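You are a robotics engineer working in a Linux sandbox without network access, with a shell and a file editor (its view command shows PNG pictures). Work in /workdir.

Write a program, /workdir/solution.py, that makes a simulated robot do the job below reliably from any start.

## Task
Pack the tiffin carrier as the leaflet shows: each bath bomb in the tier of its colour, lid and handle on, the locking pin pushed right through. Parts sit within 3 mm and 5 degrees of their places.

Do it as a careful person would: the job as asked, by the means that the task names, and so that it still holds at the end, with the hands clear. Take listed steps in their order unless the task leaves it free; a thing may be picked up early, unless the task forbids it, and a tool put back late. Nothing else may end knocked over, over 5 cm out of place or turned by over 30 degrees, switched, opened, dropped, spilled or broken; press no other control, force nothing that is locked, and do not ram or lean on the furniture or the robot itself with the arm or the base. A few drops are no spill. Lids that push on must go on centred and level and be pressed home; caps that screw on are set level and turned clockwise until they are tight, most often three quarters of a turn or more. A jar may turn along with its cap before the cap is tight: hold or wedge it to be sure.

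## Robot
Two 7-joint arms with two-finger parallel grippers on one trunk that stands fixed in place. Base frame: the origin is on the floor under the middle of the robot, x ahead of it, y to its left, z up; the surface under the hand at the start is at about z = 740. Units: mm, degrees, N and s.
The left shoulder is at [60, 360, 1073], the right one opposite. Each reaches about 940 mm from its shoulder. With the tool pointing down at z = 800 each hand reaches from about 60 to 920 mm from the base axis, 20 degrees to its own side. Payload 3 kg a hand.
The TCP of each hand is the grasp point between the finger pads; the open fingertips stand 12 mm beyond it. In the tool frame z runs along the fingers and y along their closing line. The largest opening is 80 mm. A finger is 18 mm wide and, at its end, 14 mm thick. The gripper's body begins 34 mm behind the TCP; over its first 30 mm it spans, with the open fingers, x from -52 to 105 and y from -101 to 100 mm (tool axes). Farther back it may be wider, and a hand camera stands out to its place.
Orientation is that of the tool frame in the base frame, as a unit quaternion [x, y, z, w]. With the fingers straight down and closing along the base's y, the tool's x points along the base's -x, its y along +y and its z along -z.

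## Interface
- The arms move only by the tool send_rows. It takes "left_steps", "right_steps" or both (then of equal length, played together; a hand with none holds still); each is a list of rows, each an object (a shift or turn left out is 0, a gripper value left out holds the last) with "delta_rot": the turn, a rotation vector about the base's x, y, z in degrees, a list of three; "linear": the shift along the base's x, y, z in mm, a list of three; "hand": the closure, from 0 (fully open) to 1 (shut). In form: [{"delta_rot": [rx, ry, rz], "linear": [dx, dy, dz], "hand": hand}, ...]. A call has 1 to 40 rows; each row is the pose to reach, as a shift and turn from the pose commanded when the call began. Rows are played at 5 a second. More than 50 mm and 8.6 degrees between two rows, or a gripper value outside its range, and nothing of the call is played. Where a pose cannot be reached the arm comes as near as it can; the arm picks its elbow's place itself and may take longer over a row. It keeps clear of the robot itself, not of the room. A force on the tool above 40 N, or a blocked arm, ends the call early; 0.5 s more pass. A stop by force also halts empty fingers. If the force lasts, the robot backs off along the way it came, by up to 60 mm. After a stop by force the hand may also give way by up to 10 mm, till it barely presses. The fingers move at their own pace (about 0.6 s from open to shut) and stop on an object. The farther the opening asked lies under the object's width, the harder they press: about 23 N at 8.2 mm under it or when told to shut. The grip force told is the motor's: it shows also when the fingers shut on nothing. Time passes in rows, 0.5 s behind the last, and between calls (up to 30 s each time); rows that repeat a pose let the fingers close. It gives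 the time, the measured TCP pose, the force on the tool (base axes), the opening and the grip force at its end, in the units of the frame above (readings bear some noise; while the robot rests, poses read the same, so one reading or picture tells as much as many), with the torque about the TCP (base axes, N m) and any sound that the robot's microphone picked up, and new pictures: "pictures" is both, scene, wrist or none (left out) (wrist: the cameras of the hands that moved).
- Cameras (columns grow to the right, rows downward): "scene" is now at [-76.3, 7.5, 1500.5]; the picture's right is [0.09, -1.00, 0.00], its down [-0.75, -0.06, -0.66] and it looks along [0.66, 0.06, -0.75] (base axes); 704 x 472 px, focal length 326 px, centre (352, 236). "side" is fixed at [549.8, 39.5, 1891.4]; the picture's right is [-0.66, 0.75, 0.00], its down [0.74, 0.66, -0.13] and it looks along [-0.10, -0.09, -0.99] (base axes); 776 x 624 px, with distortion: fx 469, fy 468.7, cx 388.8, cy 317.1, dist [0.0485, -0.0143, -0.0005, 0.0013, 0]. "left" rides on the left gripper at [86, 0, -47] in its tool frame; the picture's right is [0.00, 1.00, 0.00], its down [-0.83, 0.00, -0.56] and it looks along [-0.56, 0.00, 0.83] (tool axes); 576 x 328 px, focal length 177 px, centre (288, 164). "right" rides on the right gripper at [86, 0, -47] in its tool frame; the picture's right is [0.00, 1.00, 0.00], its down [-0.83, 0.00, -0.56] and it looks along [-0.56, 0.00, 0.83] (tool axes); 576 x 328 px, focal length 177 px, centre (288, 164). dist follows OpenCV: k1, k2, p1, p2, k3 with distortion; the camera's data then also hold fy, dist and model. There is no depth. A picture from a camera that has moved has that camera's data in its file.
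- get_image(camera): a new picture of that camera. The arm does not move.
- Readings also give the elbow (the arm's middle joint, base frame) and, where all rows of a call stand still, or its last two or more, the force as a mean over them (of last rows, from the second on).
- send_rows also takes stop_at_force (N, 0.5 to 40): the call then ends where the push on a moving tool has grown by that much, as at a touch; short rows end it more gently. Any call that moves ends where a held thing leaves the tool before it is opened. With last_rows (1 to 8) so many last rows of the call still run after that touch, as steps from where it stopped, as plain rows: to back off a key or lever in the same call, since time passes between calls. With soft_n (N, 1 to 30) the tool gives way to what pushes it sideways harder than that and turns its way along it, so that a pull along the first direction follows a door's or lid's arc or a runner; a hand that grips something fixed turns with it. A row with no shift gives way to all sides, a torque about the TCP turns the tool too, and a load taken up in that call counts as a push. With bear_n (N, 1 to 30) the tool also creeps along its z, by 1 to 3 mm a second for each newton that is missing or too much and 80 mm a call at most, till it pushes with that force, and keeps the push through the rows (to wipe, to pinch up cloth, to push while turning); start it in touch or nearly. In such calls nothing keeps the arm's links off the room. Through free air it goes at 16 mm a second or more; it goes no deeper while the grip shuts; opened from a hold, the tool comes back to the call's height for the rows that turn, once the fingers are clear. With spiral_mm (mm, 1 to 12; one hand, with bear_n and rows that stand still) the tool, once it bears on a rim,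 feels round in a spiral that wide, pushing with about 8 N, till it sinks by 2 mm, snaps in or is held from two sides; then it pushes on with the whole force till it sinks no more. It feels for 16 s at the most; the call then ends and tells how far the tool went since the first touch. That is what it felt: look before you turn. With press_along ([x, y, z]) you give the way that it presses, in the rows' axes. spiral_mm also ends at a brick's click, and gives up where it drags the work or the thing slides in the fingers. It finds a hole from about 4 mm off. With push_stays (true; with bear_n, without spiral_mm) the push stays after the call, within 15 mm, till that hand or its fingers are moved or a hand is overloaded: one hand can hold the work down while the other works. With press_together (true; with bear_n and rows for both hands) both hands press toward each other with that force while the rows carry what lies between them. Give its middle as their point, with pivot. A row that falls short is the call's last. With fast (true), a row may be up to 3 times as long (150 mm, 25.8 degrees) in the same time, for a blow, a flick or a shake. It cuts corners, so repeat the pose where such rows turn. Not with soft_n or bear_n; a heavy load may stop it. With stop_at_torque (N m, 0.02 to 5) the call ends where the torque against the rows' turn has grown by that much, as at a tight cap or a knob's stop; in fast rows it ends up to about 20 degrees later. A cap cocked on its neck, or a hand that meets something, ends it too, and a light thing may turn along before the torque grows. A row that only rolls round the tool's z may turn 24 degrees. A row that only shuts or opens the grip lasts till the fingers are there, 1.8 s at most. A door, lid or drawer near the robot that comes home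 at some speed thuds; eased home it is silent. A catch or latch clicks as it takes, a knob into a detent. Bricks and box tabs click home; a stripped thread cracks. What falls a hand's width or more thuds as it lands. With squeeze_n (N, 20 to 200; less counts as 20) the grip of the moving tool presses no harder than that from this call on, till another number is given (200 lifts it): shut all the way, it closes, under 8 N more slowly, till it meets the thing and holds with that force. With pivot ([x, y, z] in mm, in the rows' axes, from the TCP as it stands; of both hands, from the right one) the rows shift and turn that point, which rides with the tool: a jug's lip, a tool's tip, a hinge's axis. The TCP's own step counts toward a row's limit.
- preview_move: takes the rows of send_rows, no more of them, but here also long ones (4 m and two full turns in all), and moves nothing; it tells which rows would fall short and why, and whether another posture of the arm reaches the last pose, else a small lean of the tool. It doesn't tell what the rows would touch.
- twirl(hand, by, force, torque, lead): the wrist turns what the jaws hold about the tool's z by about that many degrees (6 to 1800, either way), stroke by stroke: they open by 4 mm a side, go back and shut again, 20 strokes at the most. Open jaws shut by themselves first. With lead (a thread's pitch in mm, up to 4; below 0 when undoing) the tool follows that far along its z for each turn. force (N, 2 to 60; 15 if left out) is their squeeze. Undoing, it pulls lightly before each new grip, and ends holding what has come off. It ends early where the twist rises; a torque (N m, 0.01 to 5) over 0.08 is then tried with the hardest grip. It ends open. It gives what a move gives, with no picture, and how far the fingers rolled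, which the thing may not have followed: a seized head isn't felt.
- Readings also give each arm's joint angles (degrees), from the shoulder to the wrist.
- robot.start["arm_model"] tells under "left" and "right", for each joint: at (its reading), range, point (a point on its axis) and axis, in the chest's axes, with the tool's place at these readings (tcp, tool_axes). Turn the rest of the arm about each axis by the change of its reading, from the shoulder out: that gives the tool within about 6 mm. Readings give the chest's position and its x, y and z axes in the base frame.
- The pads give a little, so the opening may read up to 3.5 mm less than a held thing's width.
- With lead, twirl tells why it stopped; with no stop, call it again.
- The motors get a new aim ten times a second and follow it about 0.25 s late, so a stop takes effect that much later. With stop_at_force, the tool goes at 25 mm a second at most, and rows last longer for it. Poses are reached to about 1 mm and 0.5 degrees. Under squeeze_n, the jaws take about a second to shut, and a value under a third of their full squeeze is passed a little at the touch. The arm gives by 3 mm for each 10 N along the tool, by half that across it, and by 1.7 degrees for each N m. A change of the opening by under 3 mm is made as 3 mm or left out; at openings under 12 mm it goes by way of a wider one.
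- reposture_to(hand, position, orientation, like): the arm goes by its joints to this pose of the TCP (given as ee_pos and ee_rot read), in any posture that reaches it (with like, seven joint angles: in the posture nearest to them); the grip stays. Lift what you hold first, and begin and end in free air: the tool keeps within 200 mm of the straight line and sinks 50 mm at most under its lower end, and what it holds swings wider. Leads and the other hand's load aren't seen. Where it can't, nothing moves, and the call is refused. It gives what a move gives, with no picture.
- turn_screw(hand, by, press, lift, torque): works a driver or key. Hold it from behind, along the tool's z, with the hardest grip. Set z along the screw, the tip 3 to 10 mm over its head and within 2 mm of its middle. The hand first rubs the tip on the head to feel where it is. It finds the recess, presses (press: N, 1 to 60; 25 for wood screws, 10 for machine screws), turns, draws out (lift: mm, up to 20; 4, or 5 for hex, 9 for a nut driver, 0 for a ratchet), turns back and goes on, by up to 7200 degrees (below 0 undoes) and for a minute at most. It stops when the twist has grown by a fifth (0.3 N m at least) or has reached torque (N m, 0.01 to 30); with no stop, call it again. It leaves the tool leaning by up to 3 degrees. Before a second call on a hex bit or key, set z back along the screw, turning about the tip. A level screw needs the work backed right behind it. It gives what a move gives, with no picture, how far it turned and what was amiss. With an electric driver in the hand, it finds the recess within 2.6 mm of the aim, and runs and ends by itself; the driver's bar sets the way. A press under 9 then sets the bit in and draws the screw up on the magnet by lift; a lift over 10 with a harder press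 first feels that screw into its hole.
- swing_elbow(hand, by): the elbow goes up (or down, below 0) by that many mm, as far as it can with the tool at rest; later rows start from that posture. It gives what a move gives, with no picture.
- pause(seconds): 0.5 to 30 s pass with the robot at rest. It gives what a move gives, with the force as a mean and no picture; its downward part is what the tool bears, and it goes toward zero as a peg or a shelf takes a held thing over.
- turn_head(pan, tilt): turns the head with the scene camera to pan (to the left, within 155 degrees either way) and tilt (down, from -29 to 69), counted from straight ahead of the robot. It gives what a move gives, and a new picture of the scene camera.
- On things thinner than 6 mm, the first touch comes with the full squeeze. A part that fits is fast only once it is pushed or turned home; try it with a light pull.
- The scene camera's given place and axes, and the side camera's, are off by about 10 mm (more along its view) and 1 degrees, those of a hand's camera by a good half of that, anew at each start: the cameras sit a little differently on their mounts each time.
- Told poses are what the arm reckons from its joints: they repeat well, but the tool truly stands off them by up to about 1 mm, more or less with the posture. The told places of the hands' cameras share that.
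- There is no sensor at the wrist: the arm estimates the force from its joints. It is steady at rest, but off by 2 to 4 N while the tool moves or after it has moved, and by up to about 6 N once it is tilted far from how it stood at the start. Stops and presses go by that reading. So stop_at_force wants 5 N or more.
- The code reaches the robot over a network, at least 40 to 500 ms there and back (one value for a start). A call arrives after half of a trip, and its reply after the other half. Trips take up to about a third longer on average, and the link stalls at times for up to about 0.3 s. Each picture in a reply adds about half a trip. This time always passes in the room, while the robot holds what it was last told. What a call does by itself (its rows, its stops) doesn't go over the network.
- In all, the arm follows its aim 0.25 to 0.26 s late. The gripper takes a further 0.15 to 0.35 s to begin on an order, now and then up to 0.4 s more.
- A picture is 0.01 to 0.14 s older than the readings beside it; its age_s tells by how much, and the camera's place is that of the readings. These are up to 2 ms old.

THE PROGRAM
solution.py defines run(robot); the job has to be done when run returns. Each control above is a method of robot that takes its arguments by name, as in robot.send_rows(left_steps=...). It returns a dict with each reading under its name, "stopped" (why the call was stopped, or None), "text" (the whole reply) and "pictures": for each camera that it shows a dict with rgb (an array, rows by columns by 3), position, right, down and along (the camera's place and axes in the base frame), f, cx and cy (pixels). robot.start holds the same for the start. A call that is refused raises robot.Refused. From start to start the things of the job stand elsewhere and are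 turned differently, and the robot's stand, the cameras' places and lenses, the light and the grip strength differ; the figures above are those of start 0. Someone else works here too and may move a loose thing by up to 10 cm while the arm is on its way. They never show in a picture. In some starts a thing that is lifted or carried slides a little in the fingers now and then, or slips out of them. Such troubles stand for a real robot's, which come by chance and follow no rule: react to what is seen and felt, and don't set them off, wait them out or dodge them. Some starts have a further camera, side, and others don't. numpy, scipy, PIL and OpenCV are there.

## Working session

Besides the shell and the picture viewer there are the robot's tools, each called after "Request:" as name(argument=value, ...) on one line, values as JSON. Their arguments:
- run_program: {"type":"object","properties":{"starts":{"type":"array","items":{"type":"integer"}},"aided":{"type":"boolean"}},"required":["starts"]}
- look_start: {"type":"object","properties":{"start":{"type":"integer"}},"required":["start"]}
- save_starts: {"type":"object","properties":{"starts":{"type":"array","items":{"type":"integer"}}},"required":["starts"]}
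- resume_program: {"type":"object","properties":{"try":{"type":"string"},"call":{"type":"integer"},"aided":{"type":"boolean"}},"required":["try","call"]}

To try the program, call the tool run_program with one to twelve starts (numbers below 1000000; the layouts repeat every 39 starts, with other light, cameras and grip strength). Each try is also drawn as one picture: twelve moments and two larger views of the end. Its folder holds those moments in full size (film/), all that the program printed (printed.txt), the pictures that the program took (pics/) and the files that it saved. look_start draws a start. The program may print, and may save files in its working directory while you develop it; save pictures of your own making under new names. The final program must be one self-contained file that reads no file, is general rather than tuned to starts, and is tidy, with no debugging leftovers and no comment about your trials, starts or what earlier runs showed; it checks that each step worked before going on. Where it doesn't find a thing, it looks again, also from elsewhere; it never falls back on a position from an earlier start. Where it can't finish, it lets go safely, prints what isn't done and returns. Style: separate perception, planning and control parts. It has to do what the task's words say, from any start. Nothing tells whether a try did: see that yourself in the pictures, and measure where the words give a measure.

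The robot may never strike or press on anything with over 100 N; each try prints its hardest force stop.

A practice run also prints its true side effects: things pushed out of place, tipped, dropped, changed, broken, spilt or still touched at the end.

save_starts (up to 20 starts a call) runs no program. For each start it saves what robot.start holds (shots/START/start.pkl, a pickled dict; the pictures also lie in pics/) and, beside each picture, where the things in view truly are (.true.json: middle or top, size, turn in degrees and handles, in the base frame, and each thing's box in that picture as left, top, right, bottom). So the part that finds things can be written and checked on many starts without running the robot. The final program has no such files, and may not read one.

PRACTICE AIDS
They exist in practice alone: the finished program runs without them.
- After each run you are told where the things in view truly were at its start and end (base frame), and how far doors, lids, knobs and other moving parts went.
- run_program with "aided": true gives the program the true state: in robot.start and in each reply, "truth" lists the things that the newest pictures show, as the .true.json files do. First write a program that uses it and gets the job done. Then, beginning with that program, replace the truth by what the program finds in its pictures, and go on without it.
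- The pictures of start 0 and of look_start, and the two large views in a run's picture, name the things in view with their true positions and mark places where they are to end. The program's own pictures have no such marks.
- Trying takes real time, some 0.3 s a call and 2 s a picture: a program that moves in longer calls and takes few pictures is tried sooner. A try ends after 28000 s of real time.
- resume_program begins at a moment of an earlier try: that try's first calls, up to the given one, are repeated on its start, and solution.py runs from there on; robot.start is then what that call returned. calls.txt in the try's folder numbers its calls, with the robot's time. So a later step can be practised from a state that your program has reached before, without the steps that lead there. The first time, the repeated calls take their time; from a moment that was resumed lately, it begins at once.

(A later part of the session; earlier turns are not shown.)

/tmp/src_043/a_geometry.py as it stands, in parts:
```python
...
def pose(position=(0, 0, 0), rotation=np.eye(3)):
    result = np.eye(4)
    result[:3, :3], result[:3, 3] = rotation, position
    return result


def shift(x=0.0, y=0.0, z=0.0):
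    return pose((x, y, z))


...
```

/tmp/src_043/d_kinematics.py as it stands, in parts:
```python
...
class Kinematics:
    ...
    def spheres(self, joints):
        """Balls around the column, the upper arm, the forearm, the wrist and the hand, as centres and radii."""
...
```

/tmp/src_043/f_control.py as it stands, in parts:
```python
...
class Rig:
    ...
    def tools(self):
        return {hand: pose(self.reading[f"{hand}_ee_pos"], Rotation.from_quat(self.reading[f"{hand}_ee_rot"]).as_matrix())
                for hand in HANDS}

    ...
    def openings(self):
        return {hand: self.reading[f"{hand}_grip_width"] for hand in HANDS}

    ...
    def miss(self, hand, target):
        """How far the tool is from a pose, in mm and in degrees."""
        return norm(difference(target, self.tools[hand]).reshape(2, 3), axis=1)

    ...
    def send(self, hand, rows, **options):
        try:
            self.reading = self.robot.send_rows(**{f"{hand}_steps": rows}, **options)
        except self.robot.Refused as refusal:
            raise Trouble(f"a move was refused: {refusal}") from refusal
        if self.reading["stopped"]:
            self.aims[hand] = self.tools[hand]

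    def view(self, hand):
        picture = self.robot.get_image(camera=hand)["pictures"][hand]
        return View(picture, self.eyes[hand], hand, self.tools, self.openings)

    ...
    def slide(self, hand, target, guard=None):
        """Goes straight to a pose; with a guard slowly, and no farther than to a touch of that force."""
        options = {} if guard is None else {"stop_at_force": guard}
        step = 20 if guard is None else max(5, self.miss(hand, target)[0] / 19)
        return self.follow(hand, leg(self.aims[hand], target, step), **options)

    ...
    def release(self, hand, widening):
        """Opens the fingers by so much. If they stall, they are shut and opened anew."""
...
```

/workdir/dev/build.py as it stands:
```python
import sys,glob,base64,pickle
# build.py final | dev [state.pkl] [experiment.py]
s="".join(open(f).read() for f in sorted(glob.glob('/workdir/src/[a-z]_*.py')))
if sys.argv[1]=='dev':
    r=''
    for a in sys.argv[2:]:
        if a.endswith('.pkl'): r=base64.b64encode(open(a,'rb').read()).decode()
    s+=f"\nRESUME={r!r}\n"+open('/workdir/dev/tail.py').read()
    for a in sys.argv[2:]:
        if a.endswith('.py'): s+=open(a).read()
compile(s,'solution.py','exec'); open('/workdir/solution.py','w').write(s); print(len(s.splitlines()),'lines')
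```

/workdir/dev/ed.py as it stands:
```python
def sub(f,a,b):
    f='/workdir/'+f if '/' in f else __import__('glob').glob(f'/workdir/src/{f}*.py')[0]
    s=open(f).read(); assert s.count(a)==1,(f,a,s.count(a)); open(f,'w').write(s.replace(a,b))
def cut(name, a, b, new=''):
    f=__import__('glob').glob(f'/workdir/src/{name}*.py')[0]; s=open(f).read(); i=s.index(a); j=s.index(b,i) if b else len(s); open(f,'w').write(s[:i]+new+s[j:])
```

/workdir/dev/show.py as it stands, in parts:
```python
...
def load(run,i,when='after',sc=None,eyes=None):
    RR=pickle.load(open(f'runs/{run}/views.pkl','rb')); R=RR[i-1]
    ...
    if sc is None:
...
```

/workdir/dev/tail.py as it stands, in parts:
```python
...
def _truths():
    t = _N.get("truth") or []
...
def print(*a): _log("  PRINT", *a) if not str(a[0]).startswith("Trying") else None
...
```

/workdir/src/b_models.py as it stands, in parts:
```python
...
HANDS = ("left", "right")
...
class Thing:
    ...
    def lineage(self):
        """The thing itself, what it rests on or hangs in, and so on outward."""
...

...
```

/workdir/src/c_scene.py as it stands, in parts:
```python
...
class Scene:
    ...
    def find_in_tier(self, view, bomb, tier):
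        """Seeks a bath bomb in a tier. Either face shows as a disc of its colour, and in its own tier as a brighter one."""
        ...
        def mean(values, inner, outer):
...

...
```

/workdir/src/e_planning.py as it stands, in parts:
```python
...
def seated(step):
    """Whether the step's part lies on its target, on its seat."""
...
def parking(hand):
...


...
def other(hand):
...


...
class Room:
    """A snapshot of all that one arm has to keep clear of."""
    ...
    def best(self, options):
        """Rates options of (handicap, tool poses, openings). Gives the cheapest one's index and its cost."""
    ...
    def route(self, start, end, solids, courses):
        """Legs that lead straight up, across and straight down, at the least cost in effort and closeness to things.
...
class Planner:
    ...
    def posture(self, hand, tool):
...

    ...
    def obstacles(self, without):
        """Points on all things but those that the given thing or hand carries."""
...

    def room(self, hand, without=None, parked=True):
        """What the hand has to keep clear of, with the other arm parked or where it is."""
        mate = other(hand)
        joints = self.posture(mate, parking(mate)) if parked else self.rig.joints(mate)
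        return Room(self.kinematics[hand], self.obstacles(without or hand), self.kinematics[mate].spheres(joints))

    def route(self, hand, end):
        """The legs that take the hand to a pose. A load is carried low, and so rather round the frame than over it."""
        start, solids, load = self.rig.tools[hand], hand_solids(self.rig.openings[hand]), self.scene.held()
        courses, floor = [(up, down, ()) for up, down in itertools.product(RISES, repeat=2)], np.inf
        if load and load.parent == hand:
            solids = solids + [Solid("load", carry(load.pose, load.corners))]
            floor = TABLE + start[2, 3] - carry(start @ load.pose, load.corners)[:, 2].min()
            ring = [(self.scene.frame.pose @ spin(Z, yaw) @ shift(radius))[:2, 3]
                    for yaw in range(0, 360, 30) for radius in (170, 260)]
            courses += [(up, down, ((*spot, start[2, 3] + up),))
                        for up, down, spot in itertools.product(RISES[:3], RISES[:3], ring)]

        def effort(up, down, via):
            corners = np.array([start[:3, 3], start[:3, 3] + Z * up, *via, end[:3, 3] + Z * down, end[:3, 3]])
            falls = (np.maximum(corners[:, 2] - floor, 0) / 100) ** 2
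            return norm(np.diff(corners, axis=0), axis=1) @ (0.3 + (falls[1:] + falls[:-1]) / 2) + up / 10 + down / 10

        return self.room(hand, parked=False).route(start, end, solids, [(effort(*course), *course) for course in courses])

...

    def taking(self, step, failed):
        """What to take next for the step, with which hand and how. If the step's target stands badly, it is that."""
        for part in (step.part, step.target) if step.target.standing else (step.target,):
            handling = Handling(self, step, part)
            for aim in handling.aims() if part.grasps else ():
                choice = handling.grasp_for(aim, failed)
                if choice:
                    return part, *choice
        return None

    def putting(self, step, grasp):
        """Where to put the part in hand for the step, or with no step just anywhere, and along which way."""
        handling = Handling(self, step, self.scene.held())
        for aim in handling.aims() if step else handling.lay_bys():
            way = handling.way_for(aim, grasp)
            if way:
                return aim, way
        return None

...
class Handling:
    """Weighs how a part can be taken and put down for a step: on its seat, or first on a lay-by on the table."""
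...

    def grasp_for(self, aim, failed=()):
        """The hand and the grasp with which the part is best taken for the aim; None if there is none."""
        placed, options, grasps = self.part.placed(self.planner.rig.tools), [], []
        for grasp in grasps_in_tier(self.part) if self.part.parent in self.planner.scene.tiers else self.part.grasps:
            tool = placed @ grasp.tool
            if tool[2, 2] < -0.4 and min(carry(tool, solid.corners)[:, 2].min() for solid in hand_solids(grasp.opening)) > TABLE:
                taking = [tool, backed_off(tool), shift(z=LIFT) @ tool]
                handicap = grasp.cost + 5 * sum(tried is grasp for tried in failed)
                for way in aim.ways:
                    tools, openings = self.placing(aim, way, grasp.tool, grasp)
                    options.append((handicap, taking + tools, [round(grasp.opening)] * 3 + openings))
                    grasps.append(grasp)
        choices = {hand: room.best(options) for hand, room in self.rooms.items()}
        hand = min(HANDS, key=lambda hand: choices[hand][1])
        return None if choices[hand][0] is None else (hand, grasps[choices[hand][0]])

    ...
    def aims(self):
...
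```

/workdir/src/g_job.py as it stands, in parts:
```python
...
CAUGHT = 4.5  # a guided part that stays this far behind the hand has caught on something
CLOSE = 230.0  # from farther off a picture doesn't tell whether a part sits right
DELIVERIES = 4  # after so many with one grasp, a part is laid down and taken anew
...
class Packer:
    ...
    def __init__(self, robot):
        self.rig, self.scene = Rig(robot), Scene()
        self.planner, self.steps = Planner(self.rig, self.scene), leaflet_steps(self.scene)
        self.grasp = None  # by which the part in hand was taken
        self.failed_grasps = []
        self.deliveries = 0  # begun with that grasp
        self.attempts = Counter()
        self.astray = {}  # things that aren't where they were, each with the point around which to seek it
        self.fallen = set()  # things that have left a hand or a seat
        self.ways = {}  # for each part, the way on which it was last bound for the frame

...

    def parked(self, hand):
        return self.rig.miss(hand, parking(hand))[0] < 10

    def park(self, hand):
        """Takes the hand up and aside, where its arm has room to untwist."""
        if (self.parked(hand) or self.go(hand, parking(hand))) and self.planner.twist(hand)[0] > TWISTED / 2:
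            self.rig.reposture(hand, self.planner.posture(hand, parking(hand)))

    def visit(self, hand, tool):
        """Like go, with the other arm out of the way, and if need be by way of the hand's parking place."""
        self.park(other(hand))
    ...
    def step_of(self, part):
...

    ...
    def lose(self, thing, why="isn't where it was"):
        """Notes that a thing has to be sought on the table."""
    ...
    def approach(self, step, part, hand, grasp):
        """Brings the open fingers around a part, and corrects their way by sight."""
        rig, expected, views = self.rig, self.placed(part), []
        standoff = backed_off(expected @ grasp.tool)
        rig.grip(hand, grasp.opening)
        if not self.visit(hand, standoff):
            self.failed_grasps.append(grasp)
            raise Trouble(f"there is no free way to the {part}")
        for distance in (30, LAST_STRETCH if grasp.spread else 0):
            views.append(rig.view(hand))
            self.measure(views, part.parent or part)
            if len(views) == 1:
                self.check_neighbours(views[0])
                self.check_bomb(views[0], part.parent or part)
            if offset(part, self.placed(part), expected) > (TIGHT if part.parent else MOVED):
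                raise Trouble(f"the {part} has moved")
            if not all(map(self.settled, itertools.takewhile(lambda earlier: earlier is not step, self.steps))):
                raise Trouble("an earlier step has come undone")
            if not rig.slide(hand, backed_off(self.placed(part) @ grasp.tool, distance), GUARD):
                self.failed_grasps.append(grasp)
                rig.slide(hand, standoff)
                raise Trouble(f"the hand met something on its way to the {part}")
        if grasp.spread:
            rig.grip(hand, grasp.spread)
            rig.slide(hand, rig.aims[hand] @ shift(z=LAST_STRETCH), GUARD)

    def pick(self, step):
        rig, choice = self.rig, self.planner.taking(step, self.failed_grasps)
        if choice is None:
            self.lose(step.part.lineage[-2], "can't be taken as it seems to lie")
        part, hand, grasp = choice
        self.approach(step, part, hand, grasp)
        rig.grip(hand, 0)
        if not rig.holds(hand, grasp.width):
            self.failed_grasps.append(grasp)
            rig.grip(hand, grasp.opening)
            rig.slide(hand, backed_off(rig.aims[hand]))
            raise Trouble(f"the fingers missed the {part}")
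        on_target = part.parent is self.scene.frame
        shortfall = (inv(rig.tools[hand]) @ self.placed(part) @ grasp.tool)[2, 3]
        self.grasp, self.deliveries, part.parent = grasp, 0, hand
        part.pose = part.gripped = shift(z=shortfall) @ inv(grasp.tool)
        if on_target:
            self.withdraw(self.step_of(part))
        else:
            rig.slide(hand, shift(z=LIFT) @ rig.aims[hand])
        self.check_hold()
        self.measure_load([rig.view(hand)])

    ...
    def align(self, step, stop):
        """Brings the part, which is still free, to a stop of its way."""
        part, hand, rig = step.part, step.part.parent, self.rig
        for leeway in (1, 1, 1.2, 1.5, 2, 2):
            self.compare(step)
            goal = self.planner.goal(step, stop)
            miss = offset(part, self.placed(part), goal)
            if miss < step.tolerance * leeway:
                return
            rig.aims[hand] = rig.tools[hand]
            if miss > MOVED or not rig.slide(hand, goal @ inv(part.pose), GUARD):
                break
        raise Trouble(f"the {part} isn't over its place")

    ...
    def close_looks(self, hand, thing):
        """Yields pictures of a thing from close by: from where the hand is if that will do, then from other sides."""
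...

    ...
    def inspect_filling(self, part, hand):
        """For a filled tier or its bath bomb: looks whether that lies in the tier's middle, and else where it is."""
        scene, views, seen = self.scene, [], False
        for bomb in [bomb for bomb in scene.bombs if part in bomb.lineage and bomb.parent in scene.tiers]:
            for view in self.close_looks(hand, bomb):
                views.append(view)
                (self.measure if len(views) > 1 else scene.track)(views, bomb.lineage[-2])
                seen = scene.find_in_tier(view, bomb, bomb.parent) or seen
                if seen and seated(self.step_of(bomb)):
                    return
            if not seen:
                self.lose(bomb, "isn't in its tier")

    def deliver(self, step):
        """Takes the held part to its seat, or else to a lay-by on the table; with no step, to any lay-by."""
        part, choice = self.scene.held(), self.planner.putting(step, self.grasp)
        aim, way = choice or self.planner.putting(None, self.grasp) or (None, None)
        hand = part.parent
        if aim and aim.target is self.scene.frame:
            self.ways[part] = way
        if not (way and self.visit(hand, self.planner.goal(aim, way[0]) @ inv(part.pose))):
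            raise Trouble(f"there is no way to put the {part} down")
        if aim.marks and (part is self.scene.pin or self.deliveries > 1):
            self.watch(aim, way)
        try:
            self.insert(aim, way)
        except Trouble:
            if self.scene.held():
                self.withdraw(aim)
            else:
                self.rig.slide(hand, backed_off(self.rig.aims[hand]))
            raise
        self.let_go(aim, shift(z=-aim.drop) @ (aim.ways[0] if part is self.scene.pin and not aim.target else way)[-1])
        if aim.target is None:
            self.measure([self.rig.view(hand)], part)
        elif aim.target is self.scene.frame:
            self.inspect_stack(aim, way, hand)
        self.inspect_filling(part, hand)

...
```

Request:
resume_program(try="047_start138", call=243, aided=true)

```text
start 138: the program ran to its end; ended at 434 s after 7 calls; force stops 0; side effects: none; picture: runs/048_start138/film.png
truly, at the start (base frame, mm): tiffin frame middle [513.0, 99.0, 834.0], turned -96.0 degrees; green tier middle [675.0, 286.0, 759.0], turned 101.0 degrees; green bath bomb middle [447.0, -29.0, 751.0], turned -145.0 degrees; yellow tier middle [393.0, 170.0, 759.0], turned -90.0 degrees; yellow bath bomb middle [470.0, -194.0, 751.0], turned -80.0 degrees; pink tier middle [655.0, 97.0, 759.0], turned -163.0 degrees; pink bath bomb middle [392.0, -136.0, 751.0], turned 132.0 degrees; blue tier middle [523.0, 316.0, 759.0], turned -47.0 degrees; blue bath bomb middle [552.0, -78.0, 751.0], turned 164.0 degrees; tiffin lid middle [554.0, -336.0, 755.0], turned -10.0 degrees; tiffin handle middle [668.0, -219.0, 782.0], turned -73.0 degrees; locking pin middle [644.0, -124.0, 763.0], turned -120.0 degrees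; handle rest middle [666.0, -132.0, 752.0], turned -119.0 degrees; leaflet middle [883.0, 138.0, 873.0], turned -101.0 degrees
truly, at the end (base frame, mm): tiffin frame middle [512.0, 99.0, 834.0], turned -97.0 degrees; green tier middle [512.0, 99.0, 765.0], turned 83.0 degrees; green bath bomb middle [512.0, 99.0, 764.0], turned -161.0 degrees; yellow tier middle [512.0, 98.0, 799.0], turned -97.0 degrees; yellow bath bomb middle [514.0, 99.0, 798.0], turned -94.0 degrees; pink tier middle [513.0, 99.0, 833.0], turned -97.0 degrees; pink bath bomb middle [517.0, 97.0, 832.0], turned -138.0 degrees; blue tier middle [523.0, 316.0, 759.0], turned -47.0 degrees; blue bath bomb middle [552.0, -78.0, 751.0], turned 164.0 degrees; tiffin lid middle [554.0, -336.0, 755.0], turned -10.0 degrees; tiffin handle middle [668.0, -219.0, 782.0], turned -73.0 degrees; locking pin middle [644.0, -124.0, 763.0], turned -120.0 degrees; handle rest middle [666.0, -132.0, 752.0], turned -119.0 degrees; leaflet middle [883.0, 138.0, 873.0], turned -101.0 degrees
start [553.5  93.  858. ] 3.0 [0.2, 0.6, 1.6] [([512.0, 98.0, 832.0], 0), ([512.0, 99.0, 833.0], 0)]
opened [552.4  92.7 856.9] 12.0 [0.6, -0.9, 0.4] [([517.0, 97.0, 832.0], 0), ([513.0, 99.0, 833.0], 0)]
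10 [553.4  93.1 866.8] 12.0 [-1.9, 0.3, -1.6] [([517.0, 97.0, 832.0], 0), ([513.0, 99.0, 833.0], 0)]
55 [553.8  93.3 911.7] 12.0 [-3.0, 0.3, -0.3] [([517.0, 97.0, 832.0], 0), ([513.0, 99.0, 833.0], 0)]
calls 235 pics 4 undone [pink tier, blue bath bomb, blue tier] troubles [] moves []
```

```bash
cd /workdir; cat > dev/x5.py <<'E'

def experiment(p):
    rig, hand = p.rig, "left"
    def tell(what):
        rig.view(hand); T = _truths()
        _print(what, rig.tools[hand][:3, 3], rig.openings[hand], rig.reading[hand + "_contact_force"], rig.reading[hand + "_torque"], [(T[n]["centre"], T[n]["tilt"]) for n in ("pink bath bomb", "pink tier") if n in T])
    tell("start")
    for k in range(9):
        rig.send(hand, [{"hand": 1 - 12 / 80}] * 1); tell("opened")
        if k > 1: break
    for x in p.scene.things:
        if x.parent in HANDS: x.parent = None
    p.finish = lambda: None
E
python dev/build.py dev runs/047_start138/state228.pkl dev/x5.py; python dev/show.py 047_start138 75 76 raw=1 sc=1.6 cols=1
```

```text
2087 lines
```

Request:
resume_program(try="047_start138", call=243, aided=true)

```text
start 138: the program ran to its end; ended at 432 s after 7 calls; force stops 0; side effects: none; picture: runs/049_start138/film.png
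truly, at the start (base frame, mm): tiffin frame middle [513.0, 99.0, 834.0], turned -96.0 degrees; green tier middle [675.0, 286.0, 759.0], turned 101.0 degrees; green bath bomb middle [447.0, -29.0, 751.0], turned -145.0 degrees; yellow tier middle [393.0, 170.0, 759.0], turned -90.0 degrees; yellow bath bomb middle [470.0, -194.0, 751.0], turned -80.0 degrees; pink tier middle [655.0, 97.0, 759.0], turned -163.0 degrees; pink bath bomb middle [392.0, -136.0, 751.0], turned 132.0 degrees; blue tier middle [523.0, 316.0, 759.0], turned -47.0 degrees; blue bath bomb middle [552.0, -78.0, 751.0], turned 164.0 degrees; tiffin lid middle [554.0, -336.0, 755.0], turned -10.0 degrees; tiffin handle middle [668.0, -219.0, 782.0], turned -73.0 degrees; locking pin middle [644.0, -124.0, 763.0], turned -120.0 degrees; handle rest middle [666.0, -132.0, 752.0], turned -119.0 degrees; leaflet middle [883.0, 138.0, 873.0], turned -101.0 degrees
truly, at the end (base frame, mm): tiffin frame middle [512.0, 99.0, 834.0], turned -97.0 degrees; green tier middle [512.0, 99.0, 765.0], turned 83.0 degrees; yellow tier middle [512.0, 98.0, 799.0], turned -97.0 degrees; pink tier middle [513.0, 99.0, 833.0], turned -97.0 degrees; pink bath bomb middle [517.0, 97.0, 832.0], turned -138.0 degrees; blue tier middle [523.0, 316.0, 759.0], turned -47.0 degrees; blue bath bomb middle [552.0, -78.0, 751.0], turned 164.0 degrees; tiffin lid middle [554.0, -336.0, 755.0], turned -10.0 degrees; tiffin handle middle [668.0, -219.0, 782.0], turned -73.0 degrees; locking pin middle [644.0, -124.0, 763.0], turned -120.0 degrees; handle rest middle [666.0, -132.0, 752.0], turned -119.0 degrees; leaflet middle [883.0, 138.0, 873.0], turned -101.0 degrees
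start [553.5  93.  858.2] 3.0 [0.2, 0.6, 1.6] [0.06, -0.07, 0.16] [([512.0, 98.0, 832.0], 0), ([512.0, 99.0, 833.0], 0)]
opened [552.2  92.8 857. ] 12.0 [-1.3, -0.2, -0.4] [0.1, -0.14, 0.06] [([517.0, 97.0, 832.0], 0), ([513.0, 99.0, 833.0], 0)]
opened [552.3  92.8 857.1] 12.0 [-1.2, -0.3, -0.3] [0.1, -0.13, 0.06] [([517.0, 97.0, 832.0], 0), ([513.0, 99.0, 833.0], 0)]
opened [552.3  92.8 857.1] 12.0 [-1.3, -0.2, -0.4] [0.09, -0.13, 0.06] [([517.0, 97.0, 832.0], 0), ([513.0, 99.0, 833.0], 0)]
calls 235 pics 4 undone [pink tier, blue bath bomb, blue tier] troubles [] moves []
```

View /workdir/dev/m0.png

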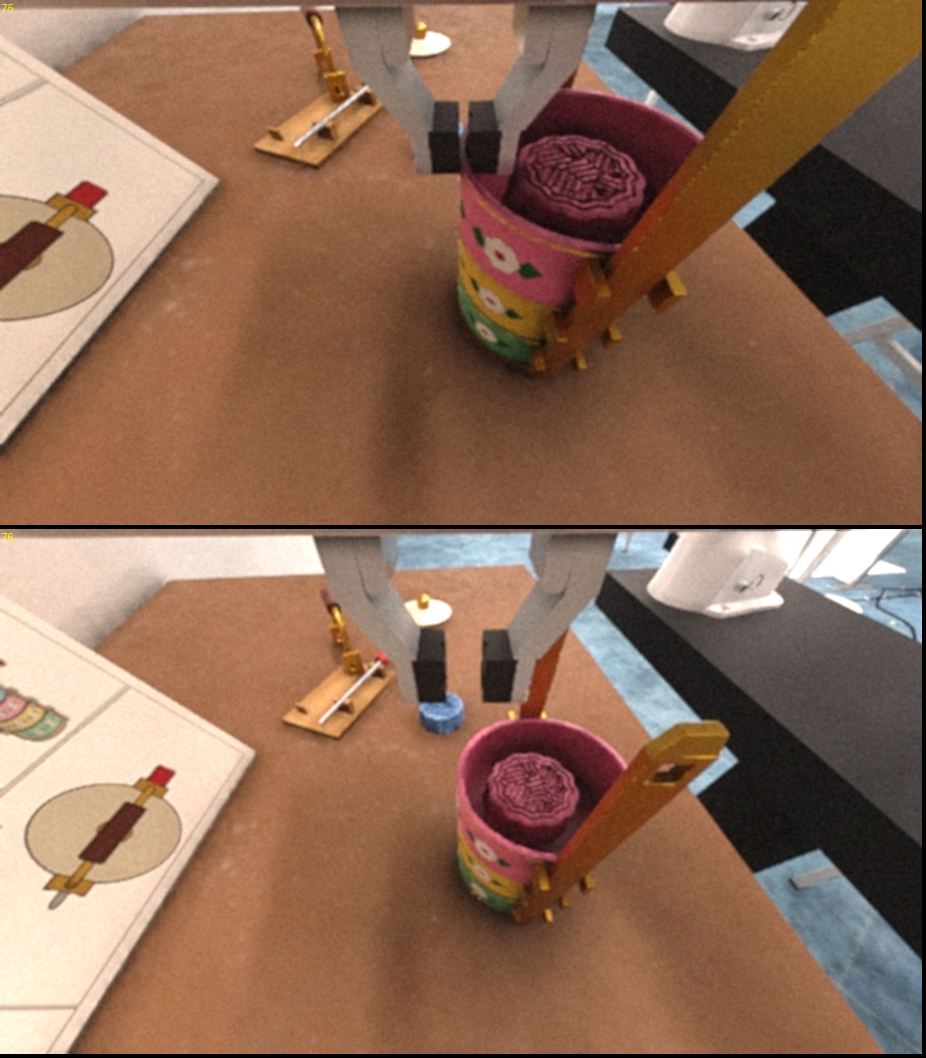

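```bash
cd /workdir; cat > dev/x5.py <<'E'

def experiment(p):
    rig, hand = p.rig, "left"
    def tell(what):
        rig.view(hand); T = _truths()
        _print(what, rig.tools[hand][:3, 3], rig.openings[hand], rig.reading[hand + "_contact_force"], rig.reading[hand + "_torque"], [(T[n]["centre"], T[n]["tilt"]) for n in ("pink bath bomb", "pink tier") if n in T])
    tell("start")
    rig.slide(hand, shift(z=2) @ rig.aims[hand]); tell("eased")
    rig.release(hand, 9); tell("opened")
    for x in p.scene.things:
        if x.parent in HANDS: x.parent = None
    p.finish = lambda: None
E
python dev/build.py dev runs/047_start138/state228.pkl dev/x5.py
```

```text
2086 lines
```

Request:
resume_program(try="047_start138", call=243, aided=true)

```text
start 138: the program ran to its end; ended at 432 s after 5 calls; force stops 0; side effects: none; picture: runs/050_start138/film.png
truly, at the start (base frame, mm): tiffin frame middle [513.0, 99.0, 834.0], turned -96.0 degrees; green tier middle [675.0, 286.0, 759.0], turned 101.0 degrees; green bath bomb middle [447.0, -29.0, 751.0], turned -145.0 degrees; yellow tier middle [393.0, 170.0, 759.0], turned -90.0 degrees; yellow bath bomb middle [470.0, -194.0, 751.0], turned -80.0 degrees; pink tier middle [655.0, 97.0, 759.0], turned -163.0 degrees; pink bath bomb middle [392.0, -136.0, 751.0], turned 132.0 degrees; blue tier middle [523.0, 316.0, 759.0], turned -47.0 degrees; blue bath bomb middle [552.0, -78.0, 751.0], turned 164.0 degrees; tiffin lid middle [554.0, -336.0, 755.0], turned -10.0 degrees; tiffin handle middle [668.0, -219.0, 782.0], turned -73.0 degrees; locking pin middle [644.0, -124.0, 763.0], turned -120.0 degrees; handle rest middle [666.0, -132.0, 752.0], turned -119.0 degrees; leaflet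 middle [883.0, 138.0, 873.0], turned -101.0 degrees
truly, at the end (base frame, mm): tiffin frame middle [512.0, 99.0, 834.0], turned -97.0 degrees; green tier middle [512.0, 99.0, 765.0], turned 83.0 degrees; yellow tier middle [511.0, 98.0, 799.0], turned -97.0 degrees; pink tier middle [512.0, 99.0, 833.0], turned -97.0 degrees; pink bath bomb middle [511.0, 98.0, 832.0], turned -138.0 degrees; blue tier middle [523.0, 316.0, 759.0], turned -47.0 degrees; blue bath bomb middle [552.0, -78.0, 751.0], turned 164.0 degrees; tiffin lid middle [554.0, -336.0, 755.0], turned -10.0 degrees; tiffin handle middle [668.0, -219.0, 782.0], turned -73.0 degrees; locking pin middle [644.0, -124.0, 763.0], turned -120.0 degrees; handle rest middle [666.0, -132.0, 752.0], turned -119.0 degrees; leaflet middle [883.0, 138.0, 873.0], turned -101.0 degrees
start [553.5  93.  858.2] 3.0 [0.2, 0.6, 1.6] [0.06, -0.07, 0.16] [([512.0, 98.0, 832.0], 0), ([512.0, 99.0, 833.0], 0)]
eased [552.7  93.  858.6] 3.0 [0.3, -0.7, -1.4] [0.15, -0.09, 0.15] [([511.0, 98.0, 833.0], 0), ([511.0, 99.0, 834.0], 0)]
opened [552.7  93.  858.9] 11.9 [-0.4, -1.4, -0.4] [0.27, 0.05, 0.17] [([511.0, 98.0, 832.0], 0), ([512.0, 99.0, 833.0], 0)]
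calls 233 pics 3 undone [pink tier, blue bath bomb, blue tier] troubles [] moves []
```

```bash
cd /workdir; cat > /tmp/e.py <<'E'
exec(open('dev/ed.py').read())
sub('g_job','''        part, hand, rig = step.part, step.part.parent, self.rig
        rig.release(hand, self.grasp.release)
''','''        part, hand, rig = step.part, step.part.parent, self.rig
        if part in self.scene.tiers:  # the inner finger opens over the bath bomb, and must not brush it
            rig.slide(hand, shift(z=EASE) @ rig.aims[hand])
        rig.release(hand, self.grasp.release)
''')
sub('g_job','''CLOSE = 230.0''','''EASE = 2.0  # how far the hand rises before it lets go of a tier
CLOSE = 230.0''')
cut('g_job','''        scene, views, seen = self.scene, [], False''','''    def deliver(''','''        scene, views, spots = self.scene, [], []
        for bomb in [bomb for bomb in scene.bombs if part in bomb.lineage and bomb.parent in scene.tiers]:
            for view in self.close_looks(hand, bomb):
                views.append(view)
                (self.measure if len(views) > 1 else scene.track)(views, bomb.lineage[-2])
                if scene.find_in_tier(view, bomb, bomb.parent):
                    spots.append(bomb.pose[:3, 3])
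                    bomb.pose = pose(np.mean(spots, 0))
                    if seated(self.step_of(bomb)):
                        return
            if not spots:
                self.lose(bomb, "isn't in its tier")

''')
sub('g_job','self.failed_grasps = []','self.failures = []  # the hands and grasps that were tried in vain since a part was last taken')
s=open('src/g_job.py').read().replace('self.failed_grasps.append(grasp)','self.failures.append((hand, grasp))').replace('self.failed_grasps','self.failures'); open('src/g_job.py','w').write(s)
sub('g_job','''self.grasp, self.deliveries, part.parent = grasp, 0, hand''','''self.grasp, self.failures, self.deliveries, part.parent = grasp, [], 0, hand''')
cut('e_planning','''    def taking(self, step, failed):''','''    def putting(''','''    def taking(self, step, failures):
        """What to take next for the step, with which hand and how. If the step's target stands badly, it is that.

        A hand that keeps failing is used only if the other can't help."""
        fresh = tuple(hand for hand in HANDS if sum(hand == tried for tried, _ in failures) < 3) or HANDS
        parts = (step.part, step.target) if step.target.standing else (step.target,)
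        for hands, part in itertools.product(dict.fromkeys((fresh, HANDS)), parts):
            handling = Handling(self, step, part)
            for aim in handling.aims() if part.grasps else ():
                choice = handling.grasp_for(aim, hands, [grasp for _, grasp in failures])
                if choice:
                    return part, *choice
        return None

''')
sub('e_planning','def grasp_for(self, aim, failed=()):','def grasp_for(self, aim, hands=HANDS, failed=()):')
sub('e_planning','''        choices = {hand: room.best(options) for hand, room in self.rooms.items()}
        hand = min(HANDS, key''','''        choices = {hand: self.rooms[hand].best(options) for hand in hands}
        hand = min(hands, key''')
cut('e_planning','''    def room(self, hand, without=None, parked=True):''','''    def route(self, hand, end):''','''    def parked(self, hand):
        return self.rig.miss(hand, parking(hand))[0] < 10

    def room(self, hand, without=None, parked=True):
        """What the hand has to keep clear of, with the other arm parked or where it is."""
        mate = other(hand)
        joints = self.posture(mate, parking(mate)) if parked and not self.parked(mate) else self.rig.joints(mate)
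        return Room(self.kinematics[hand], self.obstacles(without or hand), self.kinematics[mate].spheres(joints))

''')
sub('g_job','''    def parked(self, hand):
        return self.rig.miss(hand, parking(hand))[0] < 10

''','')
s=open('src/g_job.py').read().replace('self.parked(','self.planner.parked('); open('src/g_job.py','w').write(s)
E
python /tmp/e.py; grep -n "parked" src/g_job.py; cat dev/t_plan.py; grep -n "miss" dev/t_route.py
```

```text
17:TWISTED = 70.0  # an arm that has drifted this far from its planned posture is parked and set anew
54:        if (self.planner.parked(hand) or self.go(hand, parking(hand))) and self.planner.twist(hand)[0] > TWISTED / 2:
231:        views = [self.rig.view(camera) for camera in (other(hand), hand) if not self.planner.parked(camera)]
exec(open('/workdir/dev/common.py').read())
class R: pass
def from_truth(sc,s,flip=0):
    T=truth(s)
    for t in sc.things:
        tr=T.get(t.name)
        if tr is None: continue
        yaw=tr['yaw']+(180 if t is sc.pin else 0); rot=spin(Z,yaw)
        if t is sc.handle and tr['tilt']>45: rot=rot@spin(Z,180*flip)@spin(X,92.5)
        if t is sc.pin: rot=rot@spin(Y,tr['tilt'])
        mid=(t.corners.min(0)+t.corners.max(0))/2
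        t.pose=pose(np.array(tr['centre'])-carry(rot,mid))@rot
        if not t.perches: t.pose[2,3]=TABLE
        else: t.pose[2,3]+=max(0,TABLE-carry(t.pose,t.corners)[:,2].min())
def setup(s,flip=0):
    r=R(); r.start=pickle.load(open(f'shots/{s}/start.pkl','rb')); rig=Rig(r); sc=Scene(); from_truth(sc,s,flip); return rig,sc,Planner(rig,sc)
def short(t): return t.name[0]+t.name.split()[-1][:3]
def put(rig,pl,h,t,op=None):
    rig.reading=dict(rig.reading); rig.reading[h+'_ee_pos']=t[:3,3]; rig.reading[h+'_ee_rot']=Rotation.from_matrix(t[:3,:3]).as_quat(); rig.reading[h+'_joint angles']=pl.posture(h,t)
    if op is not None: rig.reading[h+'_grip_width']=op
def plan_all(rig,sc,pl,only=None):
    o=[]
    for st in leaflet_steps(sc):
        t0=time.time(); tag=''
        if only is None or only(st):
          for k in range(3):
            for h in HANDS: put(rig,pl,h,parking(h),60)
            c=pl.taking(st,[])
            if not c: tag+=' **NONE**'; break
            part,h,g=c; t=part.placed(rig.tools)@g.tool; put(rig,pl,h,parking(h),g.opening)
            if not pl.route(h,backed_off(t)): tag+=' **NOROUTE0**'
            put(rig,pl,h,shift(z=LIFT)@t,g.width)
            part.parent,part.pose=h,inv(g.tool); d=pl.putting(st,g)
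            if not d: tag+=' **NOPUT**'; break
            end=pl.goal(d[0],d[1][0])@g.tool; legs=pl.route(h,end)
            if not legs: tag+=' **NOROUTE**'
            else:
                P=[p for l in legs for p in l]; hs=np.array([carry(p@part.pose,part.corners)[:,2].min()-TABLE for p in P]); gap=pl.room(h).gap(hand_solids(g.width)+[Solid('',carry(part.pose,part.corners))],max(legs,key=len))
                if hs.max()>max(90,hs[-1]+25) or gap<12: tag+=f' h{hs.max():.0f}/g{gap:.0f}'
            put(rig,pl,h,end)
            if part is sc.pin and d[0] is st:
                w=next(pl.watch_posts(*d),None)
                if w is None: tag+=' **NOWATCH**'
                else:
                    tag+=f' w{abs((w@CAMERA)[:3,2]@end[:3,1]):.1f}/{norm((w@CAMERA)[:3,3]-carry(part.placed(rig.tools),X*90)):.0f}'
                    if not pl.route(other(h),w): tag+='**NOWROUTE**'
            part.parent,part.pose=d[0].target,shift(z=-d[0].drop)@(d[0].ways[0] if part is sc.pin and not d[0].target else d[1])[-1]
            if d[0] is st: tag+=f' {h[0]}{g.cost:.0f}'*int('via' in tag or g.cost>3.5); break
            tag+=f' via({short(part)},{h[0]}{g.cost:.0f})'
        dt=time.time()-t0
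        if tag or dt>20: o.append(short(st.part)+tag+(f" {dt:.0f}s" if dt>20 else ''))
        st.part.parent,st.part.pose=st.target,shift(z=-st.drop)@st.ways[0][-1]
    return ' | '.join(o)
def disturb(sc,rng,t):
    others=KDTree(np.vstack([carry(x.pose,x.cloud)[::5,:2] for x in sc.known() if x is not t]))
    for _ in range(100):
        a=rng.uniform(0,6.28); d=rng.uniform(50,100); P=shift(d*np.cos(a),d*np.sin(a))@t.pose@spin(Z,rng.uniform(-20,20))
        if t.perches: P=shift(*P[:2,3],TABLE)@spin(Z,bearing(P[:,0]))@t.stances[0]
        if others.query(carry(P,t.cloud)[::5,:2])[0].min()>15 and P[0,3]>290: t.pose=P; return
if 't_plan' in sys.argv[0]:
  for a in sys.argv[1:]:
    if 'r' in a:
        n=int(a[1:]); rng=np.random.default_rng(n); rig,sc,pl=setup(n%39); t=sc.frame if n%3==0 else sc.parts[rng.integers(12)]; disturb(sc,rng,t)
        r=plan_all(rig,sc,pl,lambda st: t in st[:2] or t is sc.frame)
        if r: print(a,t,t.placed(rig.tools)[:2,3].round() if t is sc.frame else '',r,flush=True)
    else:
        r=plan_all(*setup(int(a.strip('f')),'f' in a))
        if r: print(a,r,flush=True)
```

```bash
cd /workdir; cat dev/t_leaf.py | head -30; ls shots | wc -l; python dev/build.py dev runs/047_start129/state166.pkl
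```

```text
import pickle,glob,sys,numpy as np
for d in sorted(glob.glob('runs/02[6-9]*')+glob.glob('runs/03[01]*')) if len(sys.argv)<2 else ['runs/'+a for a in sys.argv[1:]]:
    try: RR=pickle.load(open(d+'/views.pkl','rb'))
    except Exception: continue
    out=[]
    for n,off in (('leaflet',78),('handle rest',0)):
        t=next((R['truth'][n] for R in RR if n in R['truth']),None); P=RR[min(25,len(RR)-1)]['before']['things'][n][1]
        out.append('None' if P is None else 'notruth' if t is None else str(((P@[0,off,0,1])[:2]-t['centre'][:2]).round().astype(int))+f" {(np.degrees(np.arctan2(P[1,0],P[0,0]))-t['yaw']+180)%360-180:.0f}")
    print(d[5:],*out,sep=' | ')
39
2083 lines
```

Request:
resume_program(try="047_start129", call=166, aided=true)

```text
start 129: the program ran to its end; ended at 963 s after 281 calls; force stops 0; side effects: none; picture: runs/051_start129/film.png
truly, at the start (base frame, mm): tiffin frame middle [550.0, -10.0, 834.0], turned 7.0 degrees; green tier middle [614.0, 318.0, 759.0], turned -98.0 degrees; green bath bomb middle [295.0, -160.0, 751.0], turned 30.0 degrees; yellow tier middle [344.0, 55.0, 759.0], turned -46.0 degrees; yellow bath bomb middle [383.0, -244.0, 751.0], turned -101.0 degrees; pink tier middle [526.0, 160.0, 759.0], turned -78.0 degrees; pink bath bomb middle [304.0, -306.0, 751.0], turned 68.0 degrees; blue tier middle [426.0, 308.0, 759.0], turned 126.0 degrees; blue bath bomb middle [408.0, -110.0, 751.0], turned 52.0 degrees; tiffin lid middle [528.0, -385.0, 755.0], turned -81.0 degrees; tiffin handle middle [605.0, -256.0, 778.0], turned 63.0 degrees; locking pin middle [537.0, -189.0, 763.0], turned -77.0 degrees; handle rest middle [559.0, -181.0, 752.0], turned -77.0 degrees
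truly, at the end (base frame, mm): tiffin frame middle [551.0, -9.0, 834.0], turned 9.0 degrees; green tier middle [551.0, -9.0, 765.0], turned -171.0 degrees; green bath bomb middle [551.0, -8.0, 764.0], turned -49.0 degrees; yellow tier middle [551.0, -9.0, 799.0], turned 8.0 degrees; yellow bath bomb middle [552.0, -9.0, 798.0], turned -35.0 degrees; pink tier middle [550.0, -9.0, 833.0], turned 9.0 degrees; pink bath bomb middle [550.0, -9.0, 832.0], turned -134.0 degrees; blue tier middle [550.0, -9.0, 867.0], turned -171.0 degrees; blue bath bomb middle [550.0, -9.0, 866.0], turned 112.0 degrees; tiffin lid middle [551.0, -9.0, 895.0], turned -34.0 degrees; tiffin handle middle [551.0, -9.0, 942.0], turned 9.0 degrees; locking pin middle [548.0, -11.0, 916.0], turned -171.0 degrees
calls 447 pics 91 undone [] troubles ['191:pink bomb stayed in fingers', "269:blue bomb isn't where it was"] moves ['196:pink tier:6', '269:blue bath bomb:80']
```

```bash
cd /workdir; python - <<'E'
import json,glob,numpy as np
from PIL import Image,ImageDraw
ims=[]
for s in range(39):
    f=f'shots/{s}/pics/000_scene.png'
    try: T=json.load(open(f.replace('.png','.true.json')))['things']
    except Exception as e: print(s,e); continue
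    t=[t for t in T if t['name']=='leaflet']
    im=Image.open(f).convert('RGB')
    if t:
        b=[v for k,v in t[0].items() if 'box' in k][0]; im=im.crop(b)
    else: im=im.crop((230,30,470,190))
    im=im.resize((230,150),Image.LANCZOS); ImageDraw.Draw(im).text((2,2),str(s),fill=(255,0,0)); ims.append(im)
W=Image.new('RGB',(230*7,150*6))
for i,im in enumerate(ims): W.paste(im,(230*(i%7),150*(i//7)))
W.save('dev/m0.png')
E
```

```text
(no output)
```

View /workdir/dev/m0.png

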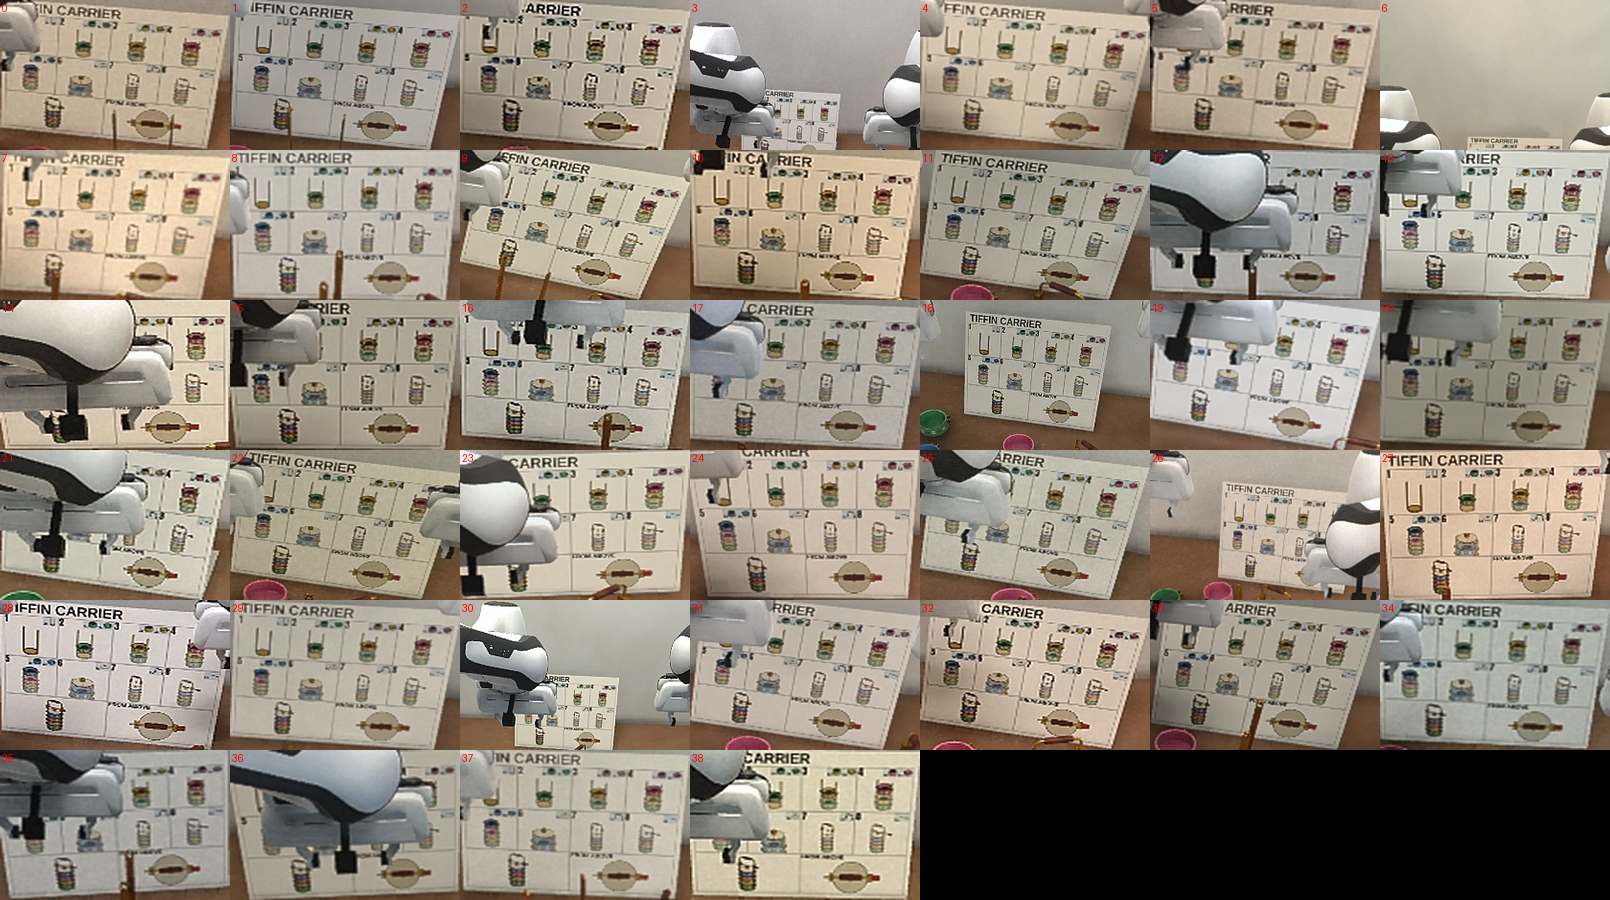

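```bash
cd /workdir; python - <<'E'
s=open('dev/build.py').read()
s=s.replace('''s="".join(open(f).read() for f in sorted(glob.glob('/workdir/src/[a-z]_*.py')))''','''s="\\n\\n\\n".join(open(f).read().strip("\\n") for f in sorted(glob.glob('/workdir/src/[a-z]_*.py')))+"\\n"''')
open('dev/build.py','w').write(s)
E
python dev/build.py final; awk 'length>128' solution.py | wc -l; awk 'length>120' solution.py | wc -l; awk '{ if (length>m) m=length } END {print m}' solution.py
python - <<'E'
import ast,re,collections
src=open('/workdir/solution.py').read(); t=ast.parse(src)
names=collections.Counter(re.findall(r'[A-Za-z_]\w*',src))
print('once:',[n.name for n in ast.walk(t) if isinstance(n,(ast.FunctionDef,ast.ClassDef)) and names[n.name]<2],[n.id for n in ast.walk(t) if isinstance(n,ast.Name) and isinstance(n.ctx,ast.Store) and names[n.id]<2])
for f in ast.walk(t):
    if isinstance(f,ast.FunctionDef):
        st={n.id for n in ast.walk(f) if isinstance(n,ast.Name) and isinstance(n.ctx,ast.Store)}|{a.arg for a in f.args.args}; ld={n.id for n in ast.walk(f) if isinstance(n,ast.Name) and isinstance(n.ctx,ast.Load)}
        u=st-ld-{'_','self'}
        if u: print(f.name,u)
E
python dev/build.py dev
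```

```text
1976 lines
6
39
132
once: ['__repr__', '__len__'] []
scatter_in_grip {'thing'}
2084 lines
```

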